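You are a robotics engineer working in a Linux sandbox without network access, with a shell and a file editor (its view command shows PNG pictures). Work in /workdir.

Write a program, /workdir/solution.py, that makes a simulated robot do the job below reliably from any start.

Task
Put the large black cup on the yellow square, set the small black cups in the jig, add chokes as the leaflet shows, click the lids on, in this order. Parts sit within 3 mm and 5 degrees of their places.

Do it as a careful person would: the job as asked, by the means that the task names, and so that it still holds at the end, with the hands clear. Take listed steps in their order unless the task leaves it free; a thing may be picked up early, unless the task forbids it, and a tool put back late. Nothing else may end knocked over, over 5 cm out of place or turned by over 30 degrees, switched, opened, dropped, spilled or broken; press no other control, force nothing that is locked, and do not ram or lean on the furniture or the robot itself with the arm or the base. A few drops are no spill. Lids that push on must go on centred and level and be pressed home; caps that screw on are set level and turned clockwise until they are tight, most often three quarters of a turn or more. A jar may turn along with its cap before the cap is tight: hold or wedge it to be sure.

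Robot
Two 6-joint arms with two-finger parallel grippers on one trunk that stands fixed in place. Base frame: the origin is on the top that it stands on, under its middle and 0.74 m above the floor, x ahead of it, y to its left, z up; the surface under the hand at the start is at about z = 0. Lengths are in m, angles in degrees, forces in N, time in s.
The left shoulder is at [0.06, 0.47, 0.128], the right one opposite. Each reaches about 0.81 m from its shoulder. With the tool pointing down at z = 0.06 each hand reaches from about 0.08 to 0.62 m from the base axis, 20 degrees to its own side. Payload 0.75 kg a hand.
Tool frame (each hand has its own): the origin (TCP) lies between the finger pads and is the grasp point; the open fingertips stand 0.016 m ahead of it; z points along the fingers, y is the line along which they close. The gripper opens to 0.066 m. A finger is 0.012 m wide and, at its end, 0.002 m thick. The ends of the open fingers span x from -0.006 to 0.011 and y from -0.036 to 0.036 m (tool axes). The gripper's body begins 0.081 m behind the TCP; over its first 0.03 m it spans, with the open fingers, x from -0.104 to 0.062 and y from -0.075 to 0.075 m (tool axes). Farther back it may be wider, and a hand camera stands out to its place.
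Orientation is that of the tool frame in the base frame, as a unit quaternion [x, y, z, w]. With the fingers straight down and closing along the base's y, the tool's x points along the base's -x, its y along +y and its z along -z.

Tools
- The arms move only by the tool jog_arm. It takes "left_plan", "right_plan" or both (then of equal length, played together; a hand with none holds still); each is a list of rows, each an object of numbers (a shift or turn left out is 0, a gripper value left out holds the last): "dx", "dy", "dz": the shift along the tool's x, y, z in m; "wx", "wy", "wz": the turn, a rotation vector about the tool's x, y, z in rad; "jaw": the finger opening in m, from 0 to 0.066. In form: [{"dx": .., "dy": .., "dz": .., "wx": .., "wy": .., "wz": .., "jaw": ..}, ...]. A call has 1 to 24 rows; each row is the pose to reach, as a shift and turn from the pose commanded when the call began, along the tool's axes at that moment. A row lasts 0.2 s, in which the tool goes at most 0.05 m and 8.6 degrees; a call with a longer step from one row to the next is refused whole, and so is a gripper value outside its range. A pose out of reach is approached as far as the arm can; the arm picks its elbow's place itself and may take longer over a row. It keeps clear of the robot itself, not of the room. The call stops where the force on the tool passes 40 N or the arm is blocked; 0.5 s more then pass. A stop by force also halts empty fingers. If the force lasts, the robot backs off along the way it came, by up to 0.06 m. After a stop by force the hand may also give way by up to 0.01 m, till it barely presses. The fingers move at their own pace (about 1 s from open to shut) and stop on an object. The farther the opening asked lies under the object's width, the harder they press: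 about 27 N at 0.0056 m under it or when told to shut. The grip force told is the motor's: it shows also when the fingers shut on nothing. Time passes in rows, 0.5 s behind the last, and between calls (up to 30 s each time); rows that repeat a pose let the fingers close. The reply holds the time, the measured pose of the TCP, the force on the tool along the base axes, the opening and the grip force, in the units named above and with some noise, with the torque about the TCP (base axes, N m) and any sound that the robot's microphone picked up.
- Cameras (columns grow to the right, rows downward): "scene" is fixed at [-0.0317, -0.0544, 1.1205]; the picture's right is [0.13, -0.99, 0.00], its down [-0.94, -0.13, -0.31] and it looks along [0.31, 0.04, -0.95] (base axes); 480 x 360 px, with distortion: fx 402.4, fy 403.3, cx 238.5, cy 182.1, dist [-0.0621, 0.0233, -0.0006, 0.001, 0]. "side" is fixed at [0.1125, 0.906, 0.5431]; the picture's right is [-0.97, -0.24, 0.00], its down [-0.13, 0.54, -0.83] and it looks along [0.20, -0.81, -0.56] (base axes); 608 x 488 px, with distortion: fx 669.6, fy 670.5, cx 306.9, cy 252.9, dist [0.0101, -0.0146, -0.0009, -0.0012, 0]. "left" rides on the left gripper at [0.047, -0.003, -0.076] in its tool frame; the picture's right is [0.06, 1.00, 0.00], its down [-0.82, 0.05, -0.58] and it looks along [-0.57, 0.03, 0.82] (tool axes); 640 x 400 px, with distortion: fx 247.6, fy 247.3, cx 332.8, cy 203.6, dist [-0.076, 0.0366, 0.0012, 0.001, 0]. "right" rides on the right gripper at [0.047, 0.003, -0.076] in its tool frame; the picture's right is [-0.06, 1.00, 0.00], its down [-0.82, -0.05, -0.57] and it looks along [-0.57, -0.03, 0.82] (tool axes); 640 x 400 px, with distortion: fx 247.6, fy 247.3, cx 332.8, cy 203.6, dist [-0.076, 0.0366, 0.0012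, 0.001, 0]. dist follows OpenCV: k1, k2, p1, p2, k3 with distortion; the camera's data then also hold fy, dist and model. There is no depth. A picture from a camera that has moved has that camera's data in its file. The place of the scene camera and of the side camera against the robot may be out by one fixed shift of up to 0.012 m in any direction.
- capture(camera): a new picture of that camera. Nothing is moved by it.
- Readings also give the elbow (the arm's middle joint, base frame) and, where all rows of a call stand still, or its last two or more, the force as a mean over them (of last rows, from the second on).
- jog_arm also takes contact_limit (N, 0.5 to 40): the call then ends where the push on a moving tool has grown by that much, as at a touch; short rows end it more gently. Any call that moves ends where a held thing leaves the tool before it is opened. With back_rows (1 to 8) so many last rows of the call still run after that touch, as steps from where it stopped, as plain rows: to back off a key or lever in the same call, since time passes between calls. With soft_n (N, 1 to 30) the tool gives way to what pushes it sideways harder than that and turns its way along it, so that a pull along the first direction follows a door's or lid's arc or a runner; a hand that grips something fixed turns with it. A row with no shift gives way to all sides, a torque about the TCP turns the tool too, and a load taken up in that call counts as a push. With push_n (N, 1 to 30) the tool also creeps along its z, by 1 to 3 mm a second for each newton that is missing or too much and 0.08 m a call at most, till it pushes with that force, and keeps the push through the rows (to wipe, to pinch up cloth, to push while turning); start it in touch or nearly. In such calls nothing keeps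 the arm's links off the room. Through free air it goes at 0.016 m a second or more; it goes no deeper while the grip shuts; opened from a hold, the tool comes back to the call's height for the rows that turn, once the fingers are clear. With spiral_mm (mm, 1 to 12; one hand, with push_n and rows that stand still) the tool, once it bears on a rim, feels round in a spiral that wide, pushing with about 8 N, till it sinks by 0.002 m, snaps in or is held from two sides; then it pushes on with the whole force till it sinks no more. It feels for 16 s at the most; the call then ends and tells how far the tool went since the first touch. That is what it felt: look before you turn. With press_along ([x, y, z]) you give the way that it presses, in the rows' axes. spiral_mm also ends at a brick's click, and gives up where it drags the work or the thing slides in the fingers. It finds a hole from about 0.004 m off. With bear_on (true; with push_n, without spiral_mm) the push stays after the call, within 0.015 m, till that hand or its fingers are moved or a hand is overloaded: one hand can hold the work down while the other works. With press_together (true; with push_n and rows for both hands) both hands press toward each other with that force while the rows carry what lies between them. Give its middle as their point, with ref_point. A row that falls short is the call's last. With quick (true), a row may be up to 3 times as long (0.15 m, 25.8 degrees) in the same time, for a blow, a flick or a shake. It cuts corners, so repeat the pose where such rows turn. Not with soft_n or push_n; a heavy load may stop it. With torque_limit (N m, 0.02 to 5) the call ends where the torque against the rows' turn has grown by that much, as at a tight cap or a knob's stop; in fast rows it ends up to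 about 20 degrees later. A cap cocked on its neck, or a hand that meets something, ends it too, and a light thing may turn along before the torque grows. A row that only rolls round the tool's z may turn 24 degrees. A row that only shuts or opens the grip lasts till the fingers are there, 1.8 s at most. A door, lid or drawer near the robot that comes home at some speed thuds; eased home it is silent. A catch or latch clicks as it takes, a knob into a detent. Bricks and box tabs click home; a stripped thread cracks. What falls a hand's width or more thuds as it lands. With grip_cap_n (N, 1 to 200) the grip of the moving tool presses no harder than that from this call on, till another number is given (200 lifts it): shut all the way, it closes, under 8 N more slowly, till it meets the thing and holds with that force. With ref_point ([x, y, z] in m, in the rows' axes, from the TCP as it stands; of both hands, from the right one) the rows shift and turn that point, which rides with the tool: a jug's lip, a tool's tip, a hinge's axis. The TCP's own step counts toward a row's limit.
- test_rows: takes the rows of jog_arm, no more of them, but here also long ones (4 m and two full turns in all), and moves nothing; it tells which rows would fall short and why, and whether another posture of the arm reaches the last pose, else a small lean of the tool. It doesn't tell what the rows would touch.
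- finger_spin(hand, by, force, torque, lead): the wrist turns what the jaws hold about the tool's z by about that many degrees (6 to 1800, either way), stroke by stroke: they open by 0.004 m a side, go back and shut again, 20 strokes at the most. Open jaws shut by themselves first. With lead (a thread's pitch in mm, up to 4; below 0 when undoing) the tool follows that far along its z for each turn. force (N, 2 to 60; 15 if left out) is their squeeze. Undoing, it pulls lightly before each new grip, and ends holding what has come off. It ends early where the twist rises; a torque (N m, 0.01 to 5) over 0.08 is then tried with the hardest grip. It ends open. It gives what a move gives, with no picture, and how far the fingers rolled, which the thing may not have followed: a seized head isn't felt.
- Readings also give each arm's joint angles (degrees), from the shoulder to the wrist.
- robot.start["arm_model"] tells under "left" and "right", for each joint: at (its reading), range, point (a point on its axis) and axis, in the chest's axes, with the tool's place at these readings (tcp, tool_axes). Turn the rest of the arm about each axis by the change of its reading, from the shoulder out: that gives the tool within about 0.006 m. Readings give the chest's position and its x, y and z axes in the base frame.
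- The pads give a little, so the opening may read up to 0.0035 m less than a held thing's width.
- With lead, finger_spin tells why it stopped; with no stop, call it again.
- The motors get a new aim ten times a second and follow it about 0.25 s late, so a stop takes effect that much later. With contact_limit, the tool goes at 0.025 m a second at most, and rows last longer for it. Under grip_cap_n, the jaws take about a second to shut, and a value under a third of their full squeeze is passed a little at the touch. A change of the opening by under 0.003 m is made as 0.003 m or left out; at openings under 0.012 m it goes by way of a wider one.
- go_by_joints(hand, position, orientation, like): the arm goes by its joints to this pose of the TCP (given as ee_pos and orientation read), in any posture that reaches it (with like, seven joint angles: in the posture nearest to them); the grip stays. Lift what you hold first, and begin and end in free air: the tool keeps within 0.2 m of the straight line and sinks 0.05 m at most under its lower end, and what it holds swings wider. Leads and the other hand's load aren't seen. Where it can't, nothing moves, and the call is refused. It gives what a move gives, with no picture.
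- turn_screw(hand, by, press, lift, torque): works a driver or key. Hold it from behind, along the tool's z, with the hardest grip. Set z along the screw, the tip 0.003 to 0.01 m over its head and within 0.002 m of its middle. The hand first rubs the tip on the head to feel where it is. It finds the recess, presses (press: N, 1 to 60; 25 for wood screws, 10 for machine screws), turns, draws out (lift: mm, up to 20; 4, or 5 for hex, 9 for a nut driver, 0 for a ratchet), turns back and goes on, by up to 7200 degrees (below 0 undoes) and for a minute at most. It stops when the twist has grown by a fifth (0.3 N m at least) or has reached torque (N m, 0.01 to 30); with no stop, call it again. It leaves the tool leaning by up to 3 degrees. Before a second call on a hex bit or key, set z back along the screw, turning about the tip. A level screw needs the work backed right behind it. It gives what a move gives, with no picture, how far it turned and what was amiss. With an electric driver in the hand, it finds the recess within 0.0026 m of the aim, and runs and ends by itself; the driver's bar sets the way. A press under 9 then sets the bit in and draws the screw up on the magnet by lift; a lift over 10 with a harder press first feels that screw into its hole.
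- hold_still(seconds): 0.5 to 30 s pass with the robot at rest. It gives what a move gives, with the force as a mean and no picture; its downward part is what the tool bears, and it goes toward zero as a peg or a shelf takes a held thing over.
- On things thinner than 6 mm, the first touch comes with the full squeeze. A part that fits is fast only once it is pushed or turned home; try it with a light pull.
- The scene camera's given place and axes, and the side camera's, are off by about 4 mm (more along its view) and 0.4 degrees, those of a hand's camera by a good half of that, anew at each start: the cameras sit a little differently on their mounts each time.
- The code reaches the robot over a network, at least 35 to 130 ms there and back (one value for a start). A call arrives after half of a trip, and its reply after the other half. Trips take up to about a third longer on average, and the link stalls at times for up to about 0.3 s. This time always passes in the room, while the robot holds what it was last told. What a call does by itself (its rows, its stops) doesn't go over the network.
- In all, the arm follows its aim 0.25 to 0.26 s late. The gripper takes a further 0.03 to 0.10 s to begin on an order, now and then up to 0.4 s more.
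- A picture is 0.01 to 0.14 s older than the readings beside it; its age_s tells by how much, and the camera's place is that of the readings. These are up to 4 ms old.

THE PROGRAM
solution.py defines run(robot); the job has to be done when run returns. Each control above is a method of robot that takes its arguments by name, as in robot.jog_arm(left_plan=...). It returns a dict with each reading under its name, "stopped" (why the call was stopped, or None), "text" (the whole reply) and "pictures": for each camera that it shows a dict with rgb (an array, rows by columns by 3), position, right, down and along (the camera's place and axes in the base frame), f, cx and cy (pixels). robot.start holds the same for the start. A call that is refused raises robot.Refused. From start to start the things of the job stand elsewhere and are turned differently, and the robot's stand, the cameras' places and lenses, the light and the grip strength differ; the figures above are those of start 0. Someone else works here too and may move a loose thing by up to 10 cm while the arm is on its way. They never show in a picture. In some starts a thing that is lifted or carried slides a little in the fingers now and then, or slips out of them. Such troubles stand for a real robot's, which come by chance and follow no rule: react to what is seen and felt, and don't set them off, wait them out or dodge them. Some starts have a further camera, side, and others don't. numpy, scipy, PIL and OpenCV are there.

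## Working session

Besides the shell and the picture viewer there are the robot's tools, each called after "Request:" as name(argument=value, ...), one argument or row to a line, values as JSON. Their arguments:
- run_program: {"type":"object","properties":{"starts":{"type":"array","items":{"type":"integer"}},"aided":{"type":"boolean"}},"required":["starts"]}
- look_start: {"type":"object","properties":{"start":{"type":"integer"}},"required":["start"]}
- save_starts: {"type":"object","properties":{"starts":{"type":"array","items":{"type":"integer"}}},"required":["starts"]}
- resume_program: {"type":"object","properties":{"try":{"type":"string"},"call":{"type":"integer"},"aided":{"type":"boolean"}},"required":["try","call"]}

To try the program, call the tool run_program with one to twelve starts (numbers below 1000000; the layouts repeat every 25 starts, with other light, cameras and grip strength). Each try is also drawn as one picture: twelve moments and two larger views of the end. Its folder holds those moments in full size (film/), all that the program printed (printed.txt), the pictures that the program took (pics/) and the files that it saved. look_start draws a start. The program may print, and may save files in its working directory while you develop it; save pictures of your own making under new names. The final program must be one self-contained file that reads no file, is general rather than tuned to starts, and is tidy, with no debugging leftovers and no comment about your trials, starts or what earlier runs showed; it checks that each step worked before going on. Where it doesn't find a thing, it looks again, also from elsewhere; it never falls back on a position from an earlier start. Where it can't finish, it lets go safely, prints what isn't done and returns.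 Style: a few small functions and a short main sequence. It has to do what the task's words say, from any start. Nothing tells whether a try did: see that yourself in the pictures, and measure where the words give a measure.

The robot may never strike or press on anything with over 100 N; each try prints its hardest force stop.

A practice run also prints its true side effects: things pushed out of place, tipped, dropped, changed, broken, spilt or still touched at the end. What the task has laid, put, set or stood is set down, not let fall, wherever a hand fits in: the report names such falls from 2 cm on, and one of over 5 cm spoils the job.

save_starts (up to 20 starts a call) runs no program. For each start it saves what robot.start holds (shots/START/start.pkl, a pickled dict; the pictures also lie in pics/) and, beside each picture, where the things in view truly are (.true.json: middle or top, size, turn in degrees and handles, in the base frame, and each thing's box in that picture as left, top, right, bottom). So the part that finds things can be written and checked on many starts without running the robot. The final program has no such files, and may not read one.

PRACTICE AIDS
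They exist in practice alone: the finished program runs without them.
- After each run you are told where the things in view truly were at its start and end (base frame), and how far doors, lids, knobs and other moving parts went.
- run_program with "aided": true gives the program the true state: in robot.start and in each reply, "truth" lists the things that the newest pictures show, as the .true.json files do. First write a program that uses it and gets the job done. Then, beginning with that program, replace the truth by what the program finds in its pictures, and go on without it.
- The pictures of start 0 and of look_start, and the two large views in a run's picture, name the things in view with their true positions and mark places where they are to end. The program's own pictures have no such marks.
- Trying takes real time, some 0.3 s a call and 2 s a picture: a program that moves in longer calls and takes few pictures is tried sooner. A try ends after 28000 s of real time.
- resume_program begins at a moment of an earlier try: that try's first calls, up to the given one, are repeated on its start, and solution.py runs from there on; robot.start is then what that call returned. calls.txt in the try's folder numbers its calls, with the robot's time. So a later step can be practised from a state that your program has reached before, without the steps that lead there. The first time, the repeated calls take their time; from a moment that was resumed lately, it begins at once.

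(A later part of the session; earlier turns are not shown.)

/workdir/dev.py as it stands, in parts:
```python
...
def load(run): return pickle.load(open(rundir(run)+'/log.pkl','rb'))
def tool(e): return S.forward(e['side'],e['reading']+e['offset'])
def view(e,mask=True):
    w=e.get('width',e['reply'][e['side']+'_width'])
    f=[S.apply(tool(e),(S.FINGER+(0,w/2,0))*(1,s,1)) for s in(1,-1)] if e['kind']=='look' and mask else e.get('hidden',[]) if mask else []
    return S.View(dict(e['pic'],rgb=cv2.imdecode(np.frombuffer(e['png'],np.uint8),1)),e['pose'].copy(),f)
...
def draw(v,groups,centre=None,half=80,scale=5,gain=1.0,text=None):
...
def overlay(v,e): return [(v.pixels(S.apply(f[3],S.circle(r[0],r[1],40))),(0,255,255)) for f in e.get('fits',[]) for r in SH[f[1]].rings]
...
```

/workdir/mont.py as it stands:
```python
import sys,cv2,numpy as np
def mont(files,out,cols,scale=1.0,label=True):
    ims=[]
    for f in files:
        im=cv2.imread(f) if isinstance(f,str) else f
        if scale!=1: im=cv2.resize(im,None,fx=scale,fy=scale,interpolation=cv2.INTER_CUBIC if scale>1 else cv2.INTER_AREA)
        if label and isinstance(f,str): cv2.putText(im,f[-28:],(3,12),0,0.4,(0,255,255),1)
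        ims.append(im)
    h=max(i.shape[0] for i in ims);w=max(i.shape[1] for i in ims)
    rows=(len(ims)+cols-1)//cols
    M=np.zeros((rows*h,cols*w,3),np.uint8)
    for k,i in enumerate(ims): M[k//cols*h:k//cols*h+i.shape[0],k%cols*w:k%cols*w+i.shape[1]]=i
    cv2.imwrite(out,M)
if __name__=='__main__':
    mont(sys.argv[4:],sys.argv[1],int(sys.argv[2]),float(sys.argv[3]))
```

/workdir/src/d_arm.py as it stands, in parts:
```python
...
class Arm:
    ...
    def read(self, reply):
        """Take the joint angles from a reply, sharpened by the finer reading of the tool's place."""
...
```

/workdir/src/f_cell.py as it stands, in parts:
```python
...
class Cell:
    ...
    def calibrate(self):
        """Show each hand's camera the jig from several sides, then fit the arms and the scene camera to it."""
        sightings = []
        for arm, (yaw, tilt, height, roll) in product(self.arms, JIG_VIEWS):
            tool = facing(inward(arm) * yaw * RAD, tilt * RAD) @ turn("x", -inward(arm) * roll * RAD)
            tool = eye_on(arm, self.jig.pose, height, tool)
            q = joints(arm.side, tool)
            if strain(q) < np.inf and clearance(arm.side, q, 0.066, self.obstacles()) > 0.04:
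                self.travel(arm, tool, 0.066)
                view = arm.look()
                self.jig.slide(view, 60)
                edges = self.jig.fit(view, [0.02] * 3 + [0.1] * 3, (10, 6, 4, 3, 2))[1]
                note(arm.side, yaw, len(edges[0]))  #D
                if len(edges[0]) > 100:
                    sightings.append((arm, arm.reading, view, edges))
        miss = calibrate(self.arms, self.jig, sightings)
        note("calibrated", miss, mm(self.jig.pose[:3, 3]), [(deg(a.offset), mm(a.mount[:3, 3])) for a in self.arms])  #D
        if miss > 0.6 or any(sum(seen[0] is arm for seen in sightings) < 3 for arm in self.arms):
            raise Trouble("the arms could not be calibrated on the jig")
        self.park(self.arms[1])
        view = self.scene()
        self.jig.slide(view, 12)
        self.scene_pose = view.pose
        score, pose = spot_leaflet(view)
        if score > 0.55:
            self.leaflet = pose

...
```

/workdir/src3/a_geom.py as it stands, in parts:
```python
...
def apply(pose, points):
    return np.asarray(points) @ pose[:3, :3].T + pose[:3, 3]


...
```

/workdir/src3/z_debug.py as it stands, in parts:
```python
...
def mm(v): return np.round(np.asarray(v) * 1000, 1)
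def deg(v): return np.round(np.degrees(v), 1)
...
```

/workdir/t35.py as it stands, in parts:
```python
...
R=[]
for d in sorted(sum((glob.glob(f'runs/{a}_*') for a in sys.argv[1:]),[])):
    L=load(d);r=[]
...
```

Request:
run_program(
  starts=[20,22,25,26,27,28,29,30],
  aided=true,
)

```text
start 20: the program ran to its end; ended at 547 s after 408 calls; force stops 0; side effects: none; picture: runs/024_start20/film.png
truly, at the start (base frame, m): large black cup middle [0.512, -0.276, 0.063], turned 78.0 degrees; yellow square top [0.396, -0.43, 0.0], turned -90.0 degrees; small black cup middle [0.434, 0.102, 0.018], turned -86.0 degrees; red choke middle [0.222, 0.211, 0.011], turned -81.0 degrees; small black cup middle [0.422, 0.304, 0.018], turned -40.0 degrees; blue choke middle [0.44, 0.025, 0.011], turned -143.0 degrees; small black cup middle [0.313, 0.137, 0.018], turned 100.0 degrees; yellow choke middle [0.289, 0.404, 0.011], turned -13.0 degrees; small black cup middle [0.154, -0.07, 0.018], turned 35.0 degrees; green choke middle [0.158, 0.021, 0.011], turned 166.0 degrees; cream lid middle [0.093, -0.254, 0.012], turned 48.0 degrees; cream lid middle [0.485, -0.131, 0.012], turned -102.0 degrees; cream lid middle [0.075, -0.157, 0.012], turned -87.0 degrees; cream lid middle [0.194, -0.557, 0.012], turned 154.0 degrees; leaflet middle [0.601, 0.167, 0.133], turned -86.0 degrees
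truly, at the end (base frame, m): large black cup middle [0.396, -0.431, 0.063], turned 56.0 degrees; yellow square top [0.396, -0.43, 0.0], turned -90.0 degrees; small black cup middle [0.341, -0.054, 0.026], turned -103.0 degrees; red choke middle [0.341, -0.055, 0.023], turned -83.0 degrees; small black cup middle [0.251, -0.055, 0.026], turned -84.0 degrees; blue choke middle [0.34, -0.145, 0.023], turned -147.0 degrees; small black cup middle [0.341, -0.146, 0.026], turned 83.0 degrees; yellow choke middle [0.289, 0.4, 0.011], turned -11.0 degrees; small black cup middle [0.25, -0.145, 0.026], turned 18.0 degrees; green choke middle [0.249, -0.145, 0.023], turned 144.0 degrees; cream lid middle [0.093, -0.254, 0.012], turned 48.0 degrees; cream lid middle [0.485, -0.131, 0.012], turned -102.0 degrees; cream lid middle [0.075, -0.157, 0.012], turned -87.0 degrees; cream lid middle [0.194, -0.557, 0.012], turned 154.0 degrees; masking tape middle [0.606, -0.52, 0.013], turned -90.0 degrees
Trouble: the left arm stopped short: stopped in row 4 (left hand): the held thing left the tool; the commanded pose is now the measured one
Trouble: the right arm stopped short: out of reach
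Trouble: the right arm stopped short: out of reach
Trouble: the right arm stopped short: out of reach
Trouble: the right arm stopped short: out of reach
Trouble: the right arm stopped short: out of reach
Trouble: the right arm stopped short: out of reach
Trouble: the right arm stopped short: out of reach
Not done: the choke for the yellow nest, and all that follows.

start 22: the program ran to its end; ended at 872 s after 592 calls; force stops 0; side effects: none; picture: runs/024_start22/film.png
truly, at the start (base frame, m): large black cup middle [0.606, -0.204, 0.063], turned -87.0 degrees; yellow square top [0.396, -0.43, 0.0], turned -90.0 degrees; small black cup middle [0.243, 0.089, 0.018], turned -93.0 degrees; red choke middle [0.416, 0.158, 0.011], turned 106.0 degrees; small black cup middle [0.113, 0.022, 0.018], turned -83.0 degrees; blue choke middle [0.144, 0.177, 0.011], turned -25.0 degrees; small black cup middle [0.437, 0.081, 0.018], turned 14.0 degrees; yellow choke middle [0.324, 0.222, 0.011], turned 86.0 degrees; small black cup middle [0.312, 0.37, 0.018], turned 151.0 degrees; green choke middle [0.201, 0.316, 0.011], turned 110.0 degrees; cream lid middle [0.126, -0.126, 0.012], turned 81.0 degrees; cream lid middle [0.482, -0.277, 0.012], turned 1.0 degrees; cream lid middle [0.163, -0.24, 0.012], turned 16.0 degrees; cream lid middle [0.263, -0.295, 0.012], turned -143.0 degrees; leaflet middle [0.594, 0.207, 0.133], turned -88.0 degrees
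truly, at the end (base frame, m): large black cup middle [0.397, -0.429, 0.063], turned -149.0 degrees; yellow square top [0.396, -0.43, 0.0], turned -90.0 degrees; small black cup middle [0.251, -0.145, 0.026], turned -106.0 degrees; red choke middle [0.34, -0.056, 0.023], turned 83.0 degrees; small black cup middle [0.342, -0.145, 0.026], turned -70.0 degrees; blue choke middle [0.343, -0.144, 0.023], turned -42.0 degrees; small black cup middle [0.251, -0.054, 0.026], turned -11.0 degrees; yellow choke middle [0.252, -0.053, 0.023], turned 63.0 degrees; small black cup middle [0.34, -0.055, 0.026], turned 110.0 degrees; green choke middle [0.251, -0.144, 0.023], turned 141.0 degrees; cream lid middle [0.251, -0.145, 0.05], turned 61.0 degrees; cream lid middle [0.251, -0.054, 0.05], turned 42.0 degrees; cream lid middle [0.34, -0.055, 0.05], turned 5.0 degrees; cream lid middle [0.342, -0.145, 0.05], turned -136.0 degrees; masking tape middle [0.606, -0.52, 0.013], turned -90.0 degrees; leaflet middle [0.594, 0.207, 0.133], turned -88.0 degrees
Trouble: the blue choke is not seated in the blue nest
Done.

start 25: the program ran to its end; ended at 626 s after 461 calls; force stops 0; side effects: none; picture: runs/024_start25/film.png
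truly, at the start (base frame, m): large black cup middle [0.419, -0.251, 0.063], turned 44.0 degrees; yellow square top [0.396, -0.38, 0.0], turned -90.0 degrees; small black cup middle [0.308, 0.164, 0.018], turned 111.0 degrees; red choke middle [0.213, 0.456, 0.011], turned 98.0 degrees; small black cup middle [0.137, 0.255, 0.018], turned -170.0 degrees; blue choke middle [0.464, 0.246, 0.011], turned -92.0 degrees; small black cup middle [0.134, -0.121, 0.018], turned -160.0 degrees; yellow choke middle [0.18, 0.104, 0.011], turned -144.0 degrees; small black cup middle [0.342, 0.341, 0.018], turned -46.0 degrees; green choke middle [0.035, 0.112, 0.011], turned 83.0 degrees; cream lid middle [0.168, -0.246, 0.012], turned -180.0 degrees; cream lid middle [0.452, -0.056, 0.012], turned -148.0 degrees; cream lid middle [0.251, -0.445, 0.012], turned 66.0 degrees; cream lid middle [0.262, -0.356, 0.012], turned -32.0 degrees; leaflet middle [0.62, 0.116, 0.133], turned -91.0 degrees
truly, at the end (base frame, m): large black cup middle [0.397, -0.38, 0.063], turned 27.0 degrees; yellow square top [0.396, -0.38, 0.0], turned -90.0 degrees; small black cup middle [0.341, -0.005, 0.026], turned 102.0 degrees; red choke middle [0.34, -0.005, 0.023], turned -64.0 degrees; small black cup middle [0.251, -0.004, 0.026], turned -169.0 degrees; blue choke middle [0.34, -0.096, 0.023], turned -127.0 degrees; small black cup middle [0.341, -0.095, 0.026], turned 175.0 degrees; yellow choke middle [0.251, -0.003, 0.023], turned -144.0 degrees; small black cup middle [0.251, -0.095, 0.026], turned -94.0 degrees; green choke middle [0.251, -0.096, 0.023], turned 74.0 degrees; cream lid middle [0.341, -0.005, 0.05], turned 175.0 degrees; cream lid middle [0.341, -0.095, 0.05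], turned -140.0 degrees; cream lid middle [0.251, -0.004, 0.05], turned 156.0 degrees; cream lid middle [0.251, -0.095, 0.05], turned -87.0 degrees; masking tape middle [0.606, -0.47, 0.013], turned -90.0 degrees
Done.

start 26: the program ran to its end; ended at 729 s after 529 calls; force stops 0; side effects: none; picture: runs/024_start26/film.png
truly, at the start (base frame, m): large black cup middle [0.628, -0.064, 0.063], turned 157.0 degrees; yellow square top [0.396, -0.28, 0.0], turned -90.0 degrees; small black cup middle [0.403, 0.372, 0.018], turned 80.0 degrees; red choke middle [0.237, 0.315, 0.011], turned -50.0 degrees; small black cup middle [0.091, 0.302, 0.018], turned 121.0 degrees; blue choke middle [0.445, 0.243, 0.011], turned -106.0 degrees; small black cup middle [0.322, 0.581, 0.018], turned -115.0 degrees; yellow choke middle [0.251, 0.217, 0.011], turned -138.0 degrees; small black cup middle [0.151, 0.162, 0.018], turned 90.0 degrees; green choke middle [0.243, 0.41, 0.011], turned -125.0 degrees; cream lid middle [0.359, -0.4, 0.012], turned -96.0 degrees; cream lid middle [0.122, 0.031, 0.012], turned 141.0 degrees; cream lid middle [0.191, -0.2, 0.012], turned 174.0 degrees; cream lid middle [0.367, -0.145, 0.012], turned -21.0 degrees; leaflet middle [0.599, 0.33, 0.133], turned -89.0 degrees
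truly, at the end (base frame, m): large black cup middle [0.396, -0.28, 0.063], turned 167.0 degrees; yellow square top [0.396, -0.28, 0.0], turned -90.0 degrees; small black cup middle [0.341, 0.004, 0.026], turned 40.0 degrees; red choke middle [0.34, 0.094, 0.023], turned -66.0 degrees; small black cup middle [0.251, 0.094, 0.026], turned 109.0 degrees; blue choke middle [0.341, 0.005, 0.023], turned -131.0 degrees; small black cup middle [0.341, 0.095, 0.026], turned 169.0 degrees; yellow choke middle [0.25, 0.094, 0.023], turned -146.0 degrees; small black cup middle [0.252, 0.005, 0.026], turned 98.0 degrees; green choke middle [0.252, 0.004, 0.023], turned -172.0 degrees; cream lid middle [0.252, 0.005, 0.05], turned -25.0 degrees; cream lid middle [0.341, 0.095, 0.05], turned 124.0 degrees; cream lid middle [0.251, 0.094, 0.05], turned -180.0 degrees; cream lid middle [0.341, 0.004, 0.05], turned -39.0 degrees; leaflet middle [0.599, 0.33, 0.133], turned -89.0 degrees; masking tape middle [0.606, -0.37, 0.013], turned -90.0 degrees
Trouble: the large cup is not where it was
Done.

start 27: the program ran to its end; ended at 699 s after 500 calls; force stops 0; side effects: none; picture: runs/024_start27/film.png
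truly, at the start (base frame, m): large black cup middle [0.536, -0.105, 0.063], turned 41.0 degrees; yellow square top [0.396, -0.33, 0.0], turned -90.0 degrees; small black cup middle [0.346, 0.264, 0.018], turned 95.0 degrees; red choke middle [0.444, 0.458, 0.011], turned 81.0 degrees; small black cup middle [0.084, 0.194, 0.018], turned -61.0 degrees; blue choke middle [0.35, 0.336, 0.011], turned 21.0 degrees; small black cup middle [0.193, 0.254, 0.018], turned 95.0 degrees; yellow choke middle [0.266, 0.331, 0.011], turned -119.0 degrees; small black cup middle [0.448, 0.152, 0.018], turned 81.0 degrees; green choke middle [0.116, 0.079, 0.011], turned 114.0 degrees; cream lid middle [0.139, -0.209, 0.012], turned 162.0 degrees; cream lid middle [0.162, -0.118, 0.012], turned 126.0 degrees; cream lid middle [0.265, -0.423, 0.012], turned 101.0 degrees; cream lid middle [0.325, -0.167, 0.012], turned -154.0 degrees; leaflet middle [0.608, 0.281, 0.133], turned -94.0 degrees
truly, at the end (base frame, m): large black cup middle [0.397, -0.33, 0.063], turned 70.0 degrees; yellow square top [0.396, -0.33, 0.0], turned -90.0 degrees; small black cup middle [0.341, 0.044, 0.026], turned 74.0 degrees; red choke middle [0.34, 0.044, 0.023], turned 25.0 degrees; small black cup middle [0.341, -0.045, 0.026], turned -36.0 degrees; blue choke middle [0.342, -0.046, 0.023], turned -16.0 degrees; small black cup middle [0.251, -0.044, 0.026], turned 86.0 degrees; yellow choke middle [0.251, 0.044, 0.023], turned -149.0 degrees; small black cup middle [0.251, 0.044, 0.026], turned 56.0 degrees; green choke middle [0.252, -0.046, 0.023], turned 94.0 degrees; cream lid middle [0.341, -0.045, 0.05], turned 145.0 degrees; cream lid middle [0.341, 0.044, 0.05], turned 114.0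 degrees; cream lid middle [0.251, -0.044, 0.05], turned -175.0 degrees; cream lid middle [0.251, 0.044, 0.05], turned -133.0 degrees; leaflet middle [0.608, 0.281, 0.133], turned -94.0 degrees; masking tape middle [0.606, -0.42, 0.013], turned -90.0 degrees
Done.

start 28: the program ran to its end; ended at 832 s after 591 calls; force stops 0; side effects: none; picture: runs/024_start28/film.png
truly, at the start (base frame, m): large black cup middle [0.636, -0.009, 0.063], turned 175.0 degrees; yellow square top [0.396, -0.23, 0.0], turned -90.0 degrees; small black cup middle [0.444, 0.242, 0.018], turned 34.0 degrees; red choke middle [0.287, 0.417, 0.011], turned -163.0 degrees; small black cup middle [0.225, 0.273, 0.018], turned -61.0 degrees; blue choke middle [0.443, 0.376, 0.011], turned 173.0 degrees; small black cup middle [0.341, 0.28, 0.018], turned -100.0 degrees; yellow choke middle [0.156, 0.614, 0.011], turned -121.0 degrees; small black cup middle [0.059, 0.199, 0.018], turned -136.0 degrees; green choke middle [0.406, 0.562, 0.011], turned 109.0 degrees; cream lid middle [0.508, -0.145, 0.012], turned -144.0 degrees; cream lid middle [0.403, -0.084, 0.012], turned -136.0 degrees; cream lid middle [0.28, -0.152, 0.012], turned 125.0 degrees; cream lid middle [0.148, -0.196, 0.012], turned 130.0 degrees; leaflet middle [0.61, 0.366, 0.133], turned -89.0 degrees
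truly, at the end (base frame, m): large black cup middle [0.396, -0.23, 0.063], turned 101.0 degrees; yellow square top [0.396, -0.23, 0.0], turned -90.0 degrees; small black cup middle [0.251, 0.054, 0.026], turned -3.0 degrees; red choke middle [0.342, 0.144, 0.023], turned 162.0 degrees; small black cup middle [0.341, 0.145, 0.026], turned -60.0 degrees; blue choke middle [0.341, 0.055, 0.023], turned 146.0 degrees; small black cup middle [0.251, 0.146, 0.026], turned -124.0 degrees; yellow choke middle [0.25, 0.145, 0.023], turned 126.0 degrees; small black cup middle [0.341, 0.056, 0.026], turned -102.0 degrees; green choke middle [0.25, 0.055, 0.023], turned 30.0 degrees; cream lid middle [0.341, 0.056, 0.05], turned 171.0 degrees; cream lid middle [0.251, 0.146, 0.05], turned -122.0 degrees; cream lid middle [0.251, 0.054, 0.05], turned 165.0 degrees; cream lid middle [0.341, 0.145, 0.05], turned 85.0 degrees; leaflet middle [0.61, 0.366, 0.133], turned -89.0 degrees; masking tape middle [0.606, -0.32, 0.013], turned -90.0 degrees
Trouble: the fingers missed the large cup
Trouble: the lid is not where it was
Done.

start 29: the program ran to its end; ended at 661 s after 476 calls; force stops 0; side effects: none; picture: runs/024_start29/film.png
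truly, at the start (base frame, m): large black cup middle [0.508, -0.082, 0.063], turned 27.0 degrees; yellow square top [0.396, -0.33, 0.0], turned -90.0 degrees; small black cup middle [0.285, 0.205, 0.018], turned -164.0 degrees; red choke middle [0.151, 0.251, 0.011], turned 84.0 degrees; small black cup middle [0.131, -0.044, 0.018], turned -64.0 degrees; blue choke middle [0.399, 0.388, 0.011], turned -3.0 degrees; small black cup middle [0.243, 0.287, 0.018], turned -105.0 degrees; yellow choke middle [0.457, 0.302, 0.011], turned -92.0 degrees; small black cup middle [0.255, 0.458, 0.018], turned -160.0 degrees; green choke middle [0.333, 0.528, 0.011], turned 124.0 degrees; cream lid middle [0.178, -0.381, 0.012], turned 13.0 degrees; cream lid middle [0.214, -0.211, 0.012], turned 134.0 degrees; cream lid middle [0.306, -0.19, 0.012], turned 63.0 degrees; cream lid middle [0.291, -0.295, 0.012], turned 0.0 degrees; leaflet middle [0.605, 0.243, 0.133], turned -86.0 degrees
truly, at the end (base frame, m): large black cup middle [0.396, -0.329, 0.063], turned 52.0 degrees; yellow square top [0.396, -0.33, 0.0], turned -90.0 degrees; small black cup middle [0.251, -0.044, 0.026], turned 177.0 degrees; red choke middle [0.34, 0.046, 0.023], turned 95.0 degrees; small black cup middle [0.342, -0.045, 0.026], turned -103.0 degrees; blue choke middle [0.342, -0.045, 0.023], turned -45.0 degrees; small black cup middle [0.252, 0.045, 0.026], turned -120.0 degrees; yellow choke middle [0.251, 0.045, 0.023], turned -148.0 degrees; small black cup middle [0.341, 0.045, 0.026], turned 145.0 degrees; green choke middle [0.252, -0.046, 0.023], turned 42.0 degrees; cream lid middle [0.342, -0.045, 0.05], turned -56.0 degrees; cream lid middle [0.341, 0.045, 0.05], turned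 136.0 degrees; cream lid middle [0.252, 0.045, 0.05], turned 83.0 degrees; cream lid middle [0.251, -0.044, 0.05], turned -68.0 degrees; masking tape middle [0.606, -0.42, 0.013], turned -90.0 degrees; leaflet middle [0.605, 0.243, 0.133], turned -86.0 degrees
Done.

start 30: the program ran to its end; ended at 721 s after 512 calls; force stops 0; side effects: none; picture: runs/024_start30/film.png
truly, at the start (base frame, m): large black cup middle [0.577, -0.092, 0.063], turned 96.0 degrees; yellow square top [0.396, -0.33, 0.0], turned -90.0 degrees; small black cup middle [0.025, 0.247, 0.018], turned -46.0 degrees; red choke middle [0.336, 0.317, 0.011], turned -41.0 degrees; small black cup middle [0.15, -0.005, 0.018], turned 79.0 degrees; blue choke middle [0.394, 0.414, 0.011], turned 100.0 degrees; small black cup middle [0.312, 0.195, 0.018], turned -89.0 degrees; yellow choke middle [0.311, 0.472, 0.011], turned -178.0 degrees; small black cup middle [0.43, 0.174, 0.018], turned -30.0 degrees; green choke middle [0.105, 0.141, 0.011], turned -94.0 degrees; cream lid middle [0.225, -0.183, 0.012], turned -80.0 degrees; cream lid middle [0.305, -0.169, 0.012], turned 4.0 degrees; cream lid middle [0.129, -0.192, 0.012], turned -161.0 degrees; cream lid middle [0.488, -0.227, 0.012], turned 151.0 degrees; leaflet middle [0.607, 0.255, 0.133], turned -83.0 degrees
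truly, at the end (base frame, m): large black cup middle [0.396, -0.329, 0.063], turned 70.0 degrees; yellow square top [0.396, -0.33, 0.0], turned -90.0 degrees; small black cup middle [0.341, 0.044, 0.026], turned -2.0 degrees; red choke middle [0.341, 0.044, 0.023], turned -72.0 degrees; small black cup middle [0.341, -0.045, 0.026], turned 56.0 degrees; blue choke middle [0.341, -0.045, 0.023], turned 48.0 degrees; small black cup middle [0.251, 0.046, 0.026], turned -107.0 degrees; yellow choke middle [0.251, 0.045, 0.023], turned 116.0 degrees; small black cup middle [0.251, -0.045, 0.026], turned -59.0 degrees; green choke middle [0.25, -0.045, 0.023], turned -82.0 degrees; cream lid middle [0.341, -0.045, 0.05], turned -89.0 degrees; cream lid middle [0.251, 0.046, 0.05], turned 15.0 degrees; cream lid middle [0.341, 0.044, 0.05], turned -176.0 degrees; cream lid middle [0.251, -0.045, 0.05], turned -173.0 degrees; masking tape middle [0.606, -0.42, 0.013], turned -90.0 degrees; leaflet middle [0.607, 0.255, 0.133], turned -83.0 degrees
Done.
```

```bash
cd /workdir; f() { sed -E 's/ +/ /g' | cut -c1-${1:-190} | grep -v step; }; grep -B7 -A8 -m1 "left the tool" runs/024_start20/notes.txt | f 330; echo; grep -B26 -A9 -m1 "not seated" runs/024_start22/notes.txt | f; echo;  grep -B8 -A6 -m1 "missed" runs/024_start28/notes.txt | f; tail -12 runs/024_start20/calls.txt | cut -c1-200
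```

```text
[360] MOVE yellow choke yellow left cost 0.4 tilt 8 [-16. -1. 134. -0. 39. 0.] [-70. 52. 50. 0. 71. -0.]
[363] locate yellow choke [295.4 402.8 -1. ] 0.95 | vs truth [ 6.4 -1.2 -1. ] tilt 0
[365] locate yellow choke [295.4 402.8 -1.5] 0.94 | vs truth [ 6.4 -1.2 -1.5] tilt 0
[367] locate yellow choke [295.5 402.8 -1.7] 0.75 | vs truth [ 6.5 -1.2 -1.7] tilt 0
[367] pre0 [ 0.9 -0.4 1.5]
[369] pre [ 0.2 -0.7 0.7]
[371] first yellow choke [295.5 401.4 -2.3] 0.85 [ 1.4 -1.7 0.5] in tool [ 4.1 -0.6 30.6] | vs truth [ 6.6 -1.7 -2.3] tilt 0
[372] SHORT stopped in row 4 (left hand): the held thing left the tool; the commanded pose is now the measured one []
[372] TROUBLE the left arm stopped short: stopped in row 4 (left hand): the held thing left the tool; the commanded pose is now the measured one
[376] noticed yellow choke 0.66 0.78 [ 477.2 -501.9]
[376] MOVE yellow choke yellow right cost 1.6 tilt 22 [-4. 48. 65. 0. 89. 0.] [ 71. 50. 56. -14. 92. -37.]
[377] SHORT None ['right hand out of reach, approached as far as the arm can: row 11 (row 11: joint 5 at its end (1 is at the shoulder); short by 0.009 m and 2.0 degrees)']
[377] TROUBLE the right arm stopped short: out of reach
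[379] MOVE yellow choke yellow right cost 1.6 tilt 22 [-4. 48. 65. 0. 89. 0.] [ 71. 50. 56. -14. 92. -37.]
[380] SHORT None ['right hand out of reach, approached as far as the arm can: row 1 (row 1: joint 5 at its end (1 is at the shoulder); short by 0.005 m and 1.0 degrees)']
[380] TROUBLE the right arm stopped short: out of reach

[237] first blue choke [137.5 177.7 1. ] 0.66 [ 0.3 0.6 -0. ] in tool [11.8 0.1 30.7] | vs truth [-6.5 0.7 1. ] tilt 0
[241] grip blue choke [ 335.7 -144.4 75.5] 0.69 kept 0.66 [ 0. 2.1 -1.2] [ 2.2 -0.2] | vs truth [-4.2 0.7 -1.5] tilt 0
[241] jig 96 [-0. -0.4 0.1]
[241] line up [ 0.2 1.2 46. ]
[243] grip blue choke [ 334.5 -145.2 53.7] 0.66 kept 0.70 [ 0.1 -0.8 0.6] [-0.4 -0. ] | vs truth [-4.8 0.5 -1.3] tilt 2
[243] jig 79 [ 0.1 -0.4 0.2]
[243] line up [-1.2 0.4 24.2]
[257] grip blue choke [ 335.7 -144.9 27.3] 0.38 kept 0.38 [-0.1 0.3 -0.1] [0.1 0. ] | vs truth [-5.2 0.2 -0.7] tilt 1
[257] down [-0.2 0.7 -2.3] [-0.4 0.4]
[259] WEDGED 0.0451
[262] jig 88 [-0. -0.5 0.1]
[262] seated blue choke [ 335.5 -145.7 10.5] 0.00 [-0. 0. -2.] [0. 0.] | vs truth [ -5.5 -2.7 -35.5] tilt 0
[264] jig 92 [-0.2 -0.3 -0.1]
[264] seated blue choke [ 334.9 -146.4 12.5] 0.09 [-0.5 -1. 0.2] [ 0. -0.] | vs truth [ 8.9 1.5 -49.5] tilt 39
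[264] TROUBLE the blue choke is not seated in the blue nest
[327] jig 133 [-0.2 -0.3 -0.1]
[327] seated blue choke [ 337.8 -143.5 7. ] 0.72 [ 2.5 1.9 -5.3] [ 0.3 -0. ] | vs truth [-5.1 0.4 -5. ] tilt 0
[327] MOVE green choke RELAY left cost 0.1 tilt 0 [-46. -3. 135. 0. 48. -0.] [-82. 42. 73. 0. 65. -45.]
[332] locate green choke [194.8 316.5 -1. ] 0.88 | vs truth [-6.2 0.6 -1. ] tilt 0
[334] locate green choke [194.6 316.5 -2.3] 0.70 | vs truth [-6.4 0.5 -2.3] tilt 0
[336] locate green choke [194.7 316.5 -2.5] 0.70 | vs truth [-6.3 0.5 -2.5] tilt 0
[336] pre0 [-0.9 -0.5 -1.1]
[338] pre [ 0.6 -0.3 0.7]
[340] first green choke [192.8 316.7 -2.4] 0.73 [-2.2 -0.3 -0.3] in tool [ 4.6 -1.5 30.5] | vs truth [-6.2 0.7 -2.4] tilt 0

[38] square 114 [ 397.7 -228.7 4.6]
[40] locate large cup [640.1 -6.6 -0.2] 0.78 | vs truth [ 4.1 2.4 -0.7] tilt 0
[40] large cup off [-242.4 -222.1]
[40] MOVE large cup right cost 13.0 tilt 55 [ 37. 64. 30. -20. 33. 25.] [ 12. 33. 87. 61. 68. -112.]
[42] locate large cup [639.7 -6.5 1. ] 0.60 | vs truth [3.7 2.5 0.5] tilt 0
[44] locate large cup [638.4 -7.3 1.9] 0.52 | vs truth [2.3 1.7 1.4] tilt 0
[45] pre0 [-3.5 2.2 -1.3]
[48] pre [ 1.8 -0. 1.5]
[49] TROUBLE the fingers missed the large cup
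[53] rejected large cup 0.65 0.28 [639.2 7.6]
[57] noticed large cup 1.0 0.98 [640.6 -12.1]
[60] square 113 [ 397.3 -228.8 4.4]
[62] locate large cup [640.6 -7.4 0.2] 0.80 | vs truth [ 4.7 2.6 -0.3] tilt 0
[62] large cup off [-243.3 -221.5]
[62] MOVE large cup right cost 13.0 tilt 55 [ 40. 64. 30. 20. 33. -25.] [ 59. 33. 87. -61. 68. 112.]
397 534.3 s go_by_joints
398 535.1 s jog_arm
399 535.9 s go_by_joints
400 536.7 s go_by_joints
401 537.5 s jog_arm
402 538.3 s go_by_joints
403 539.0 s go_by_joints
404 539.9 s jog_arm
405 540.7 s go_by_joints
406 541.5 s go_by_joints
407 543.6 s jog_arm
408 546.6 s jog_arm
```

```bash
cd /workdir; cat > tr.py <<'EOF'
from dev import *
L=load(sys.argv[1]);ims=[]
for i in range(int(sys.argv[2]),int(sys.argv[3])+1):
    e=L[i];r=e['reply'];p=tool(e)[:3,3]
    print(i,e['kind'],e['side'][0],S.mm(p),S.deg(e['reading']).round().astype(int) if '-q' in sys.argv else '',r[e['side']+'_width'],r[e['side']+'_grasp_force'],r[e['side']+'_wrist_force'],r.get('heard') or '',[ (t['name'][:7],t['centre'],t.get('tilt')) for t in e.get('truth') or [] if 'centre' in t and np.hypot(*(t['centre'][:2]-p[:2]))<.07])
    if 'png' in e:
        v=view(e);ims.append(draw(v,overlay(v,e),(330,150),110,1.5,text=f"{i} w {e['width']*1000:.1f}") if e['kind']=='look' and '-f' not in sys.argv else draw(v,overlay(v,e),scale=1,text=str(i)))
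if ims: mont(ims,'v/a.png',6 if '-f' not in sys.argv else 3)
EOF
python tr.py runs/024_start20 371 380 -q| sed -E 's/ +/ /g'; python tr.py runs/024_start28 44 51 -q | sed -E 's/ +/ /g';  python tr.py runs/024_start22 255 268 | sed -E 's/ +/ /g'
```

```text
371 look l [295.7 401.9 28.5] [-15 0 133 -1 41 1] 0.0422 32.5 [4.0, 0.9, 3.3] [('yellow ', [0.289, 0.403, 0.011], 0)]
372 jog l [297.1 401. 52.3] [-16 -3 131 -1 47 1] 0.0 25.7 [-1.8, 1.8, 0.8] []
373 jog l [297.2 401.1 52.3] [-16 -3 131 -1 47 1] 0.066 0.0 [-1.2, 0.9, 1.1] []
374 jog l [295.8 401.8 50.2] [-15 -3 131 -1 47 1] 0.066 0.2 [0.6, -1.6, 3.0] []
375 jog l [291. 403.7 95.5] [-15 -10 126 -1 59 1] 0.066 0.0 [-0.8, -1.5, -5.3] []
376 scene l [291.1 403.5 96.1] [-15 -10 126 -1 59 1] 0.066 0.0 [0.0, -1.2, -2.3] [('yellow ', [0.289, 0.4, 0.011], 0)]
377 jog r [ 478.2 -502.5 254.6] [ -3 41 33 -3 125 0] 0.066 0.1 [-14.4, 0.4, -6.3] []
378 jog l [291.6 403.7 96.9] [-15 -10 126 -1 59 1] 0.066 0.0 [0.3, -0.1, -3.9] []
379 jog l [293.6 403.1 152.7] [-15 -14 118 -1 71 1] 0.066 0.0 [-0.7, 0.5, -5.3] []
380 jog r [ 477.9 -502.8 255.1] [ -3 41 33 -3 126 0] 0.066 0.0 [-8.2, 0.0, -3.9] []
44 look r [668.3 -60. 157.7] [ 38 64 25 -20 40 20] 0.0299 0.1 [-12.3, -10.2, -0.8] [('large b', [0.636, -0.009, 0.063], 0)]
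45 jog r [669.3 -59.9 127.1] [ 38 64 31 -23 33 23] 0.0299 0.0 [-0.3, 0.2, 2.5] []
46 jog r [669.9 -61.8 121.8] [ 38 64 31 -24 33 24] 0.0299 0.0 [-1.7, -2.2, 3.6] []
47 jog r [669.7 -61.8 121.4] [ 38 64 31 -23 33 24] 0.0299 0.0 [12.5, 10.5, 2.0] []
48 jog r [669.5 -62.3 121.1] [ 38 64 31 -23 34 23] 0.0299 0.1 [6.5, 6.8, -0.6] []
49 jog r [669. -63.9 120.8] [ 38 64 31 -23 34 23] 0.0065 33.3 [-2.2, -2.1, 0.6] []
50 jog r [671.5 -65.7 121.7] [ 37 64 31 -23 33 24] 0.0302 0.1 [10.9, 9.2, -0.3] []
51 jog r [671.9 -65.3 122.4] [ 37 64 31 -23 33 24] 0.0302 0.0 [3.7, 3.2, 0.8] []
255 jog r [ 333.1 -150. 61.7] 0.0413 30.6 [-4.8, -3.6, 0.7] []
256 jog r [ 334. -148.9 59.9] 0.0413 30.6 [-4.4, -3.4, 0.9] []
257 look r [ 334. -148.9 59.9] 0.0413 30.6 [-4.4, -3.4, 0.9] [('small b', [0.341, -0.145, 0.026], 0), ('blue ch', [0.341, -0.145, 0.039], 1)]
258 jog r [ 333.6 -148.2 60.2] 0.0413 30.5 [-1.7, -0.2, -2.4] []
259 jog r [ 335.1 -148. 60.5] 0.0451 0.0 [2.2, 0.8, -2.5] []
260 jog r [ 335.2 -147.9 60.9] 0.0445 29.6 [-0.5, 0.6, -0.3] []
261 jog r [ 335.8 -146.5 94.3] 0.0445 29.6 [0.4, -0.9, -6.2] []
262 look r [ 335.8 -146.5 94.3] 0.0445 29.6 [0.4, -0.9, -6.2] [('small b', [0.342, -0.143, 0.06], 0), ('blue ch', [0.341, -0.143, 0.057], 0)]
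263 jog r [ 337.1 -146.1 108.5] 0.0656 0.0 [-5.4, -7.4, -3.0] []
264 look r [ 337.1 -146.1 108.5] 0.0656 0.0 [-5.4, -7.4, -3.0] [('small b', [0.327, -0.147, 0.076], 39), ('blue ch', [0.326, -0.148, 0.073], 39)]
265 jog r [ 338.3 -146. 109.6] 0.0656 0.0 [1.1, 0.6, -1.3] []
266 jog r [ 338.3 -145.3 162.4] 0.0656 0.1 [0.9, -0.7, -4.9] []
267 scene l [294. 470.5 250.9] 0.0643 0.1 [-0.4, 1.6, -0.3] []
268 jog r [ 299.8 -469.5 253.6] 0.0656 0.0 [4.1, 1.7, 4.6] []
```

View /workdir/v/a.png

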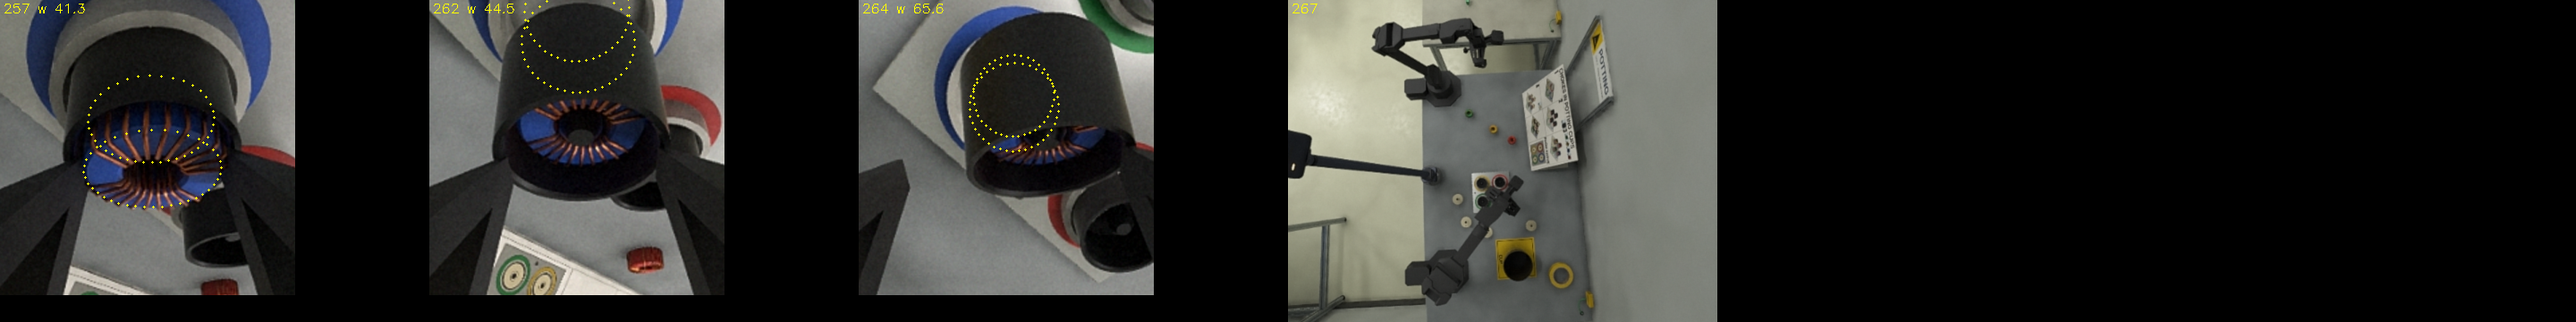

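```bash
cd /workdir; cat > t36.py <<'EOF'
from dev import *
import re
R=[]
for d in sorted(sum((glob.glob(f'runs/{a}_*') for a in sys.argv[1:]),[])):
    L=load(d);N=open(d+'/notes.txt').read().split('\n');jz=None;plate=None;shape=None
    for k,l in enumerate(N):
        if 'calibrated' in l: plate=float(re.findall(r'\[([^\]]*)\]',l)[1].split()[2])
        if 'MOVE' in l: shape='choke' if 'choke' in l else None;tilt=int(l.split('tilt ')[1].split()[0])
        if '  jig ' in l: jz=float(re.findall(r'\[([^\]]*)\]',l)[1].split()[2])
        if ' down ' in l and shape:
            i=int(l[1:l.index(']')]);e=L[i];T=tool(e)
            low=S.apply(T,S.TIPS+np.array([[-.006,0,0],[.006,0,0]]))[:,2].min()*1e3-plate-jz-36
            lag=[float(re.findall(r'\[([^\]]*)\]',m)[1].split()[2])-float(m.split('step')[1].split()[0]) for m in N[k-12:k] if 'step' in m]
            tz=[t['centre'][2] for t in e['truth'] if 'choke' in t['name'] and np.hypot(*(t['centre'][:2]-T[:2,3]))<.035]
            R.append((tilt,low,lag[-1],lag[-4],e['width']*1e3,(tz or [np.nan])[0]*1e3-23,L[i+2]['width']*1e3))
R=np.array(R)
for t in np.unique(R[:,0]):
    r=R[R[:,0]==t];print('tilt',t,len(r),'low',np.percentile(r[:,1],[0,10,50,90,100]).round(1),'lag',np.percentile(r[:,2],[0,50,100]).round(1),'early lag',np.percentile(r[:,3],[0,50,100]).round(1),'drop',np.nanpercentile(r[:,5],[0,50,100]).round(1),'drop-low',np.nanpercentile(r[:,5]-r[:,1],[0,50,90,100]).round(1))
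print(R[R[:,6]<50].round(1));print(R[R[:,4]<41.6].round(1))
EOF
python t36.py 021 023 024
```

```text
tilt 0.0 46 low [-1.2 -1.  -0.3  0.7  1.6] lag [0.  2.4 4.5] early lag [-2.2  0.2  3.6] drop [15. 19. 21.] drop-low [14.4 18.8 20.  20.3]
tilt 8.0 18 low [-1.7 -1.5 -0.7  0.   0.9] lag [-0.2  1.8  3.3] early lag [-1.8 -0.   2. ] drop [16. 18. 20.] drop-low [15.9 19.  19.9 20.7]
tilt 15.0 14 low [-1.4 -0.9  0.6  4.5  5.5] lag [1.3 3.2 5.9] early lag [-1.5  1.   7.4] drop [18. 19. 25.] drop-low [15.5 19.1 20.  21.7]
tilt 22.0 6 low [-2.4 -2.3 -1.6 -1.  -0.8] lag [1.  2.2 4.2] early lag [-1.2  0.8  4.5] drop [17.  19.5 21. ] drop-low [19.4 20.6 22.5 23.3]
tilt 29.0 1 low [-3.5 -3.5 -3.5 -3.5 -3.5] lag [0.2 0.2 0.2] early lag [0.9 0.9 0.9] drop [16. 16. 16.] drop-low [19.5 19.5 19.5 19.5]
[[22.  -2.3  4.2 -0.3 41.  21.  43.4]
 [22.  -1.8  2.1 -1.2 41.1 20.  44.5]
 [22.  -2.4  1.  -0.1 41.  17.  42. ]
 [29.  -3.5  0.2  0.9 41.3 16.  45.1]]
[[ 8.  -1.3 -0.2  1.1 41.  16.  56. ]
 [15.  -0.6  1.3 -1.5 41.4 18.  56.6]
 [ 0.  -0.4  0.7 -0.3 41.4 16.  55.4]
 [ 0.   0.   1.   2.1 41.1 15.  55.9]
 [ 0.   0.   2.5  2.9 41.3 19.  56.3]
 [ 8.  -0.8  1.5 -1.3 41.4 19.  56.5]
 [ 0.  -0.   2.5  0.8 41.  18.  56.2]
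 [ 0.   0.1  3.5 -1.5 41.  19.  56.2]
 [ 8.  -1.2  0.8 -1.5 41.1 16.  56.1]
 [15.  -0.2  2.4  1.  41.3 19.  56.3]
 [ 0.  -0.5  2.8 -0.4 41.1 19.  56.1]
 [ 0.  -0.9  2.2  2.4 41.3 19.  56.4]
 [ 0.  -1.1  1.4  3.6 41.4 17.  56.3]
 [ 0.  -0.7  0.6 -0.5 40.9 16.  56. ]
 [22.  -2.3  4.2 -0.3 41.  21.  43.4]
 [ 0.   0.3  2.6 -0.8 41.2 18.  56.3]
 [22.  -1.8  2.1 -1.2 41.1 20.  44.5]
 [22.  -0.8  3.4  1.7 41.3 20.  56.3]
 [22.  -2.4  1.  -0.1 41.  17.  42. ]
 [29.  -3.5  0.2  0.9 41.3 16.  45.1]
 [15.   5.5  5.9  7.4 41.4 25.  55.5]
 [ 0.  -0.3  1.6 -0.1 41.2 17.  56.2]
 [ 8.  -0.9  1.1 -0.3 41.  18.  56.2]
 [ 0.   0.3  3.8  0.2 41.4 20.  56.4]
 [ 0.   0.   2.1 -0.1 41.4 17.  56.4]
 [15.   0.7  3.6  1.7 41.  20.  56.2]
 [15.  -1.   2.  -0.3 41.2 18.  56.1]
 [15.  -0.7  2.2  2.1 41.5 21.  55.5]
 [ 8.  -0.1  3.3 -0.2 41.5 20.  56.5]
 [ 0.   1.6  0.  -0.9 41.  16.  56. ]]
```

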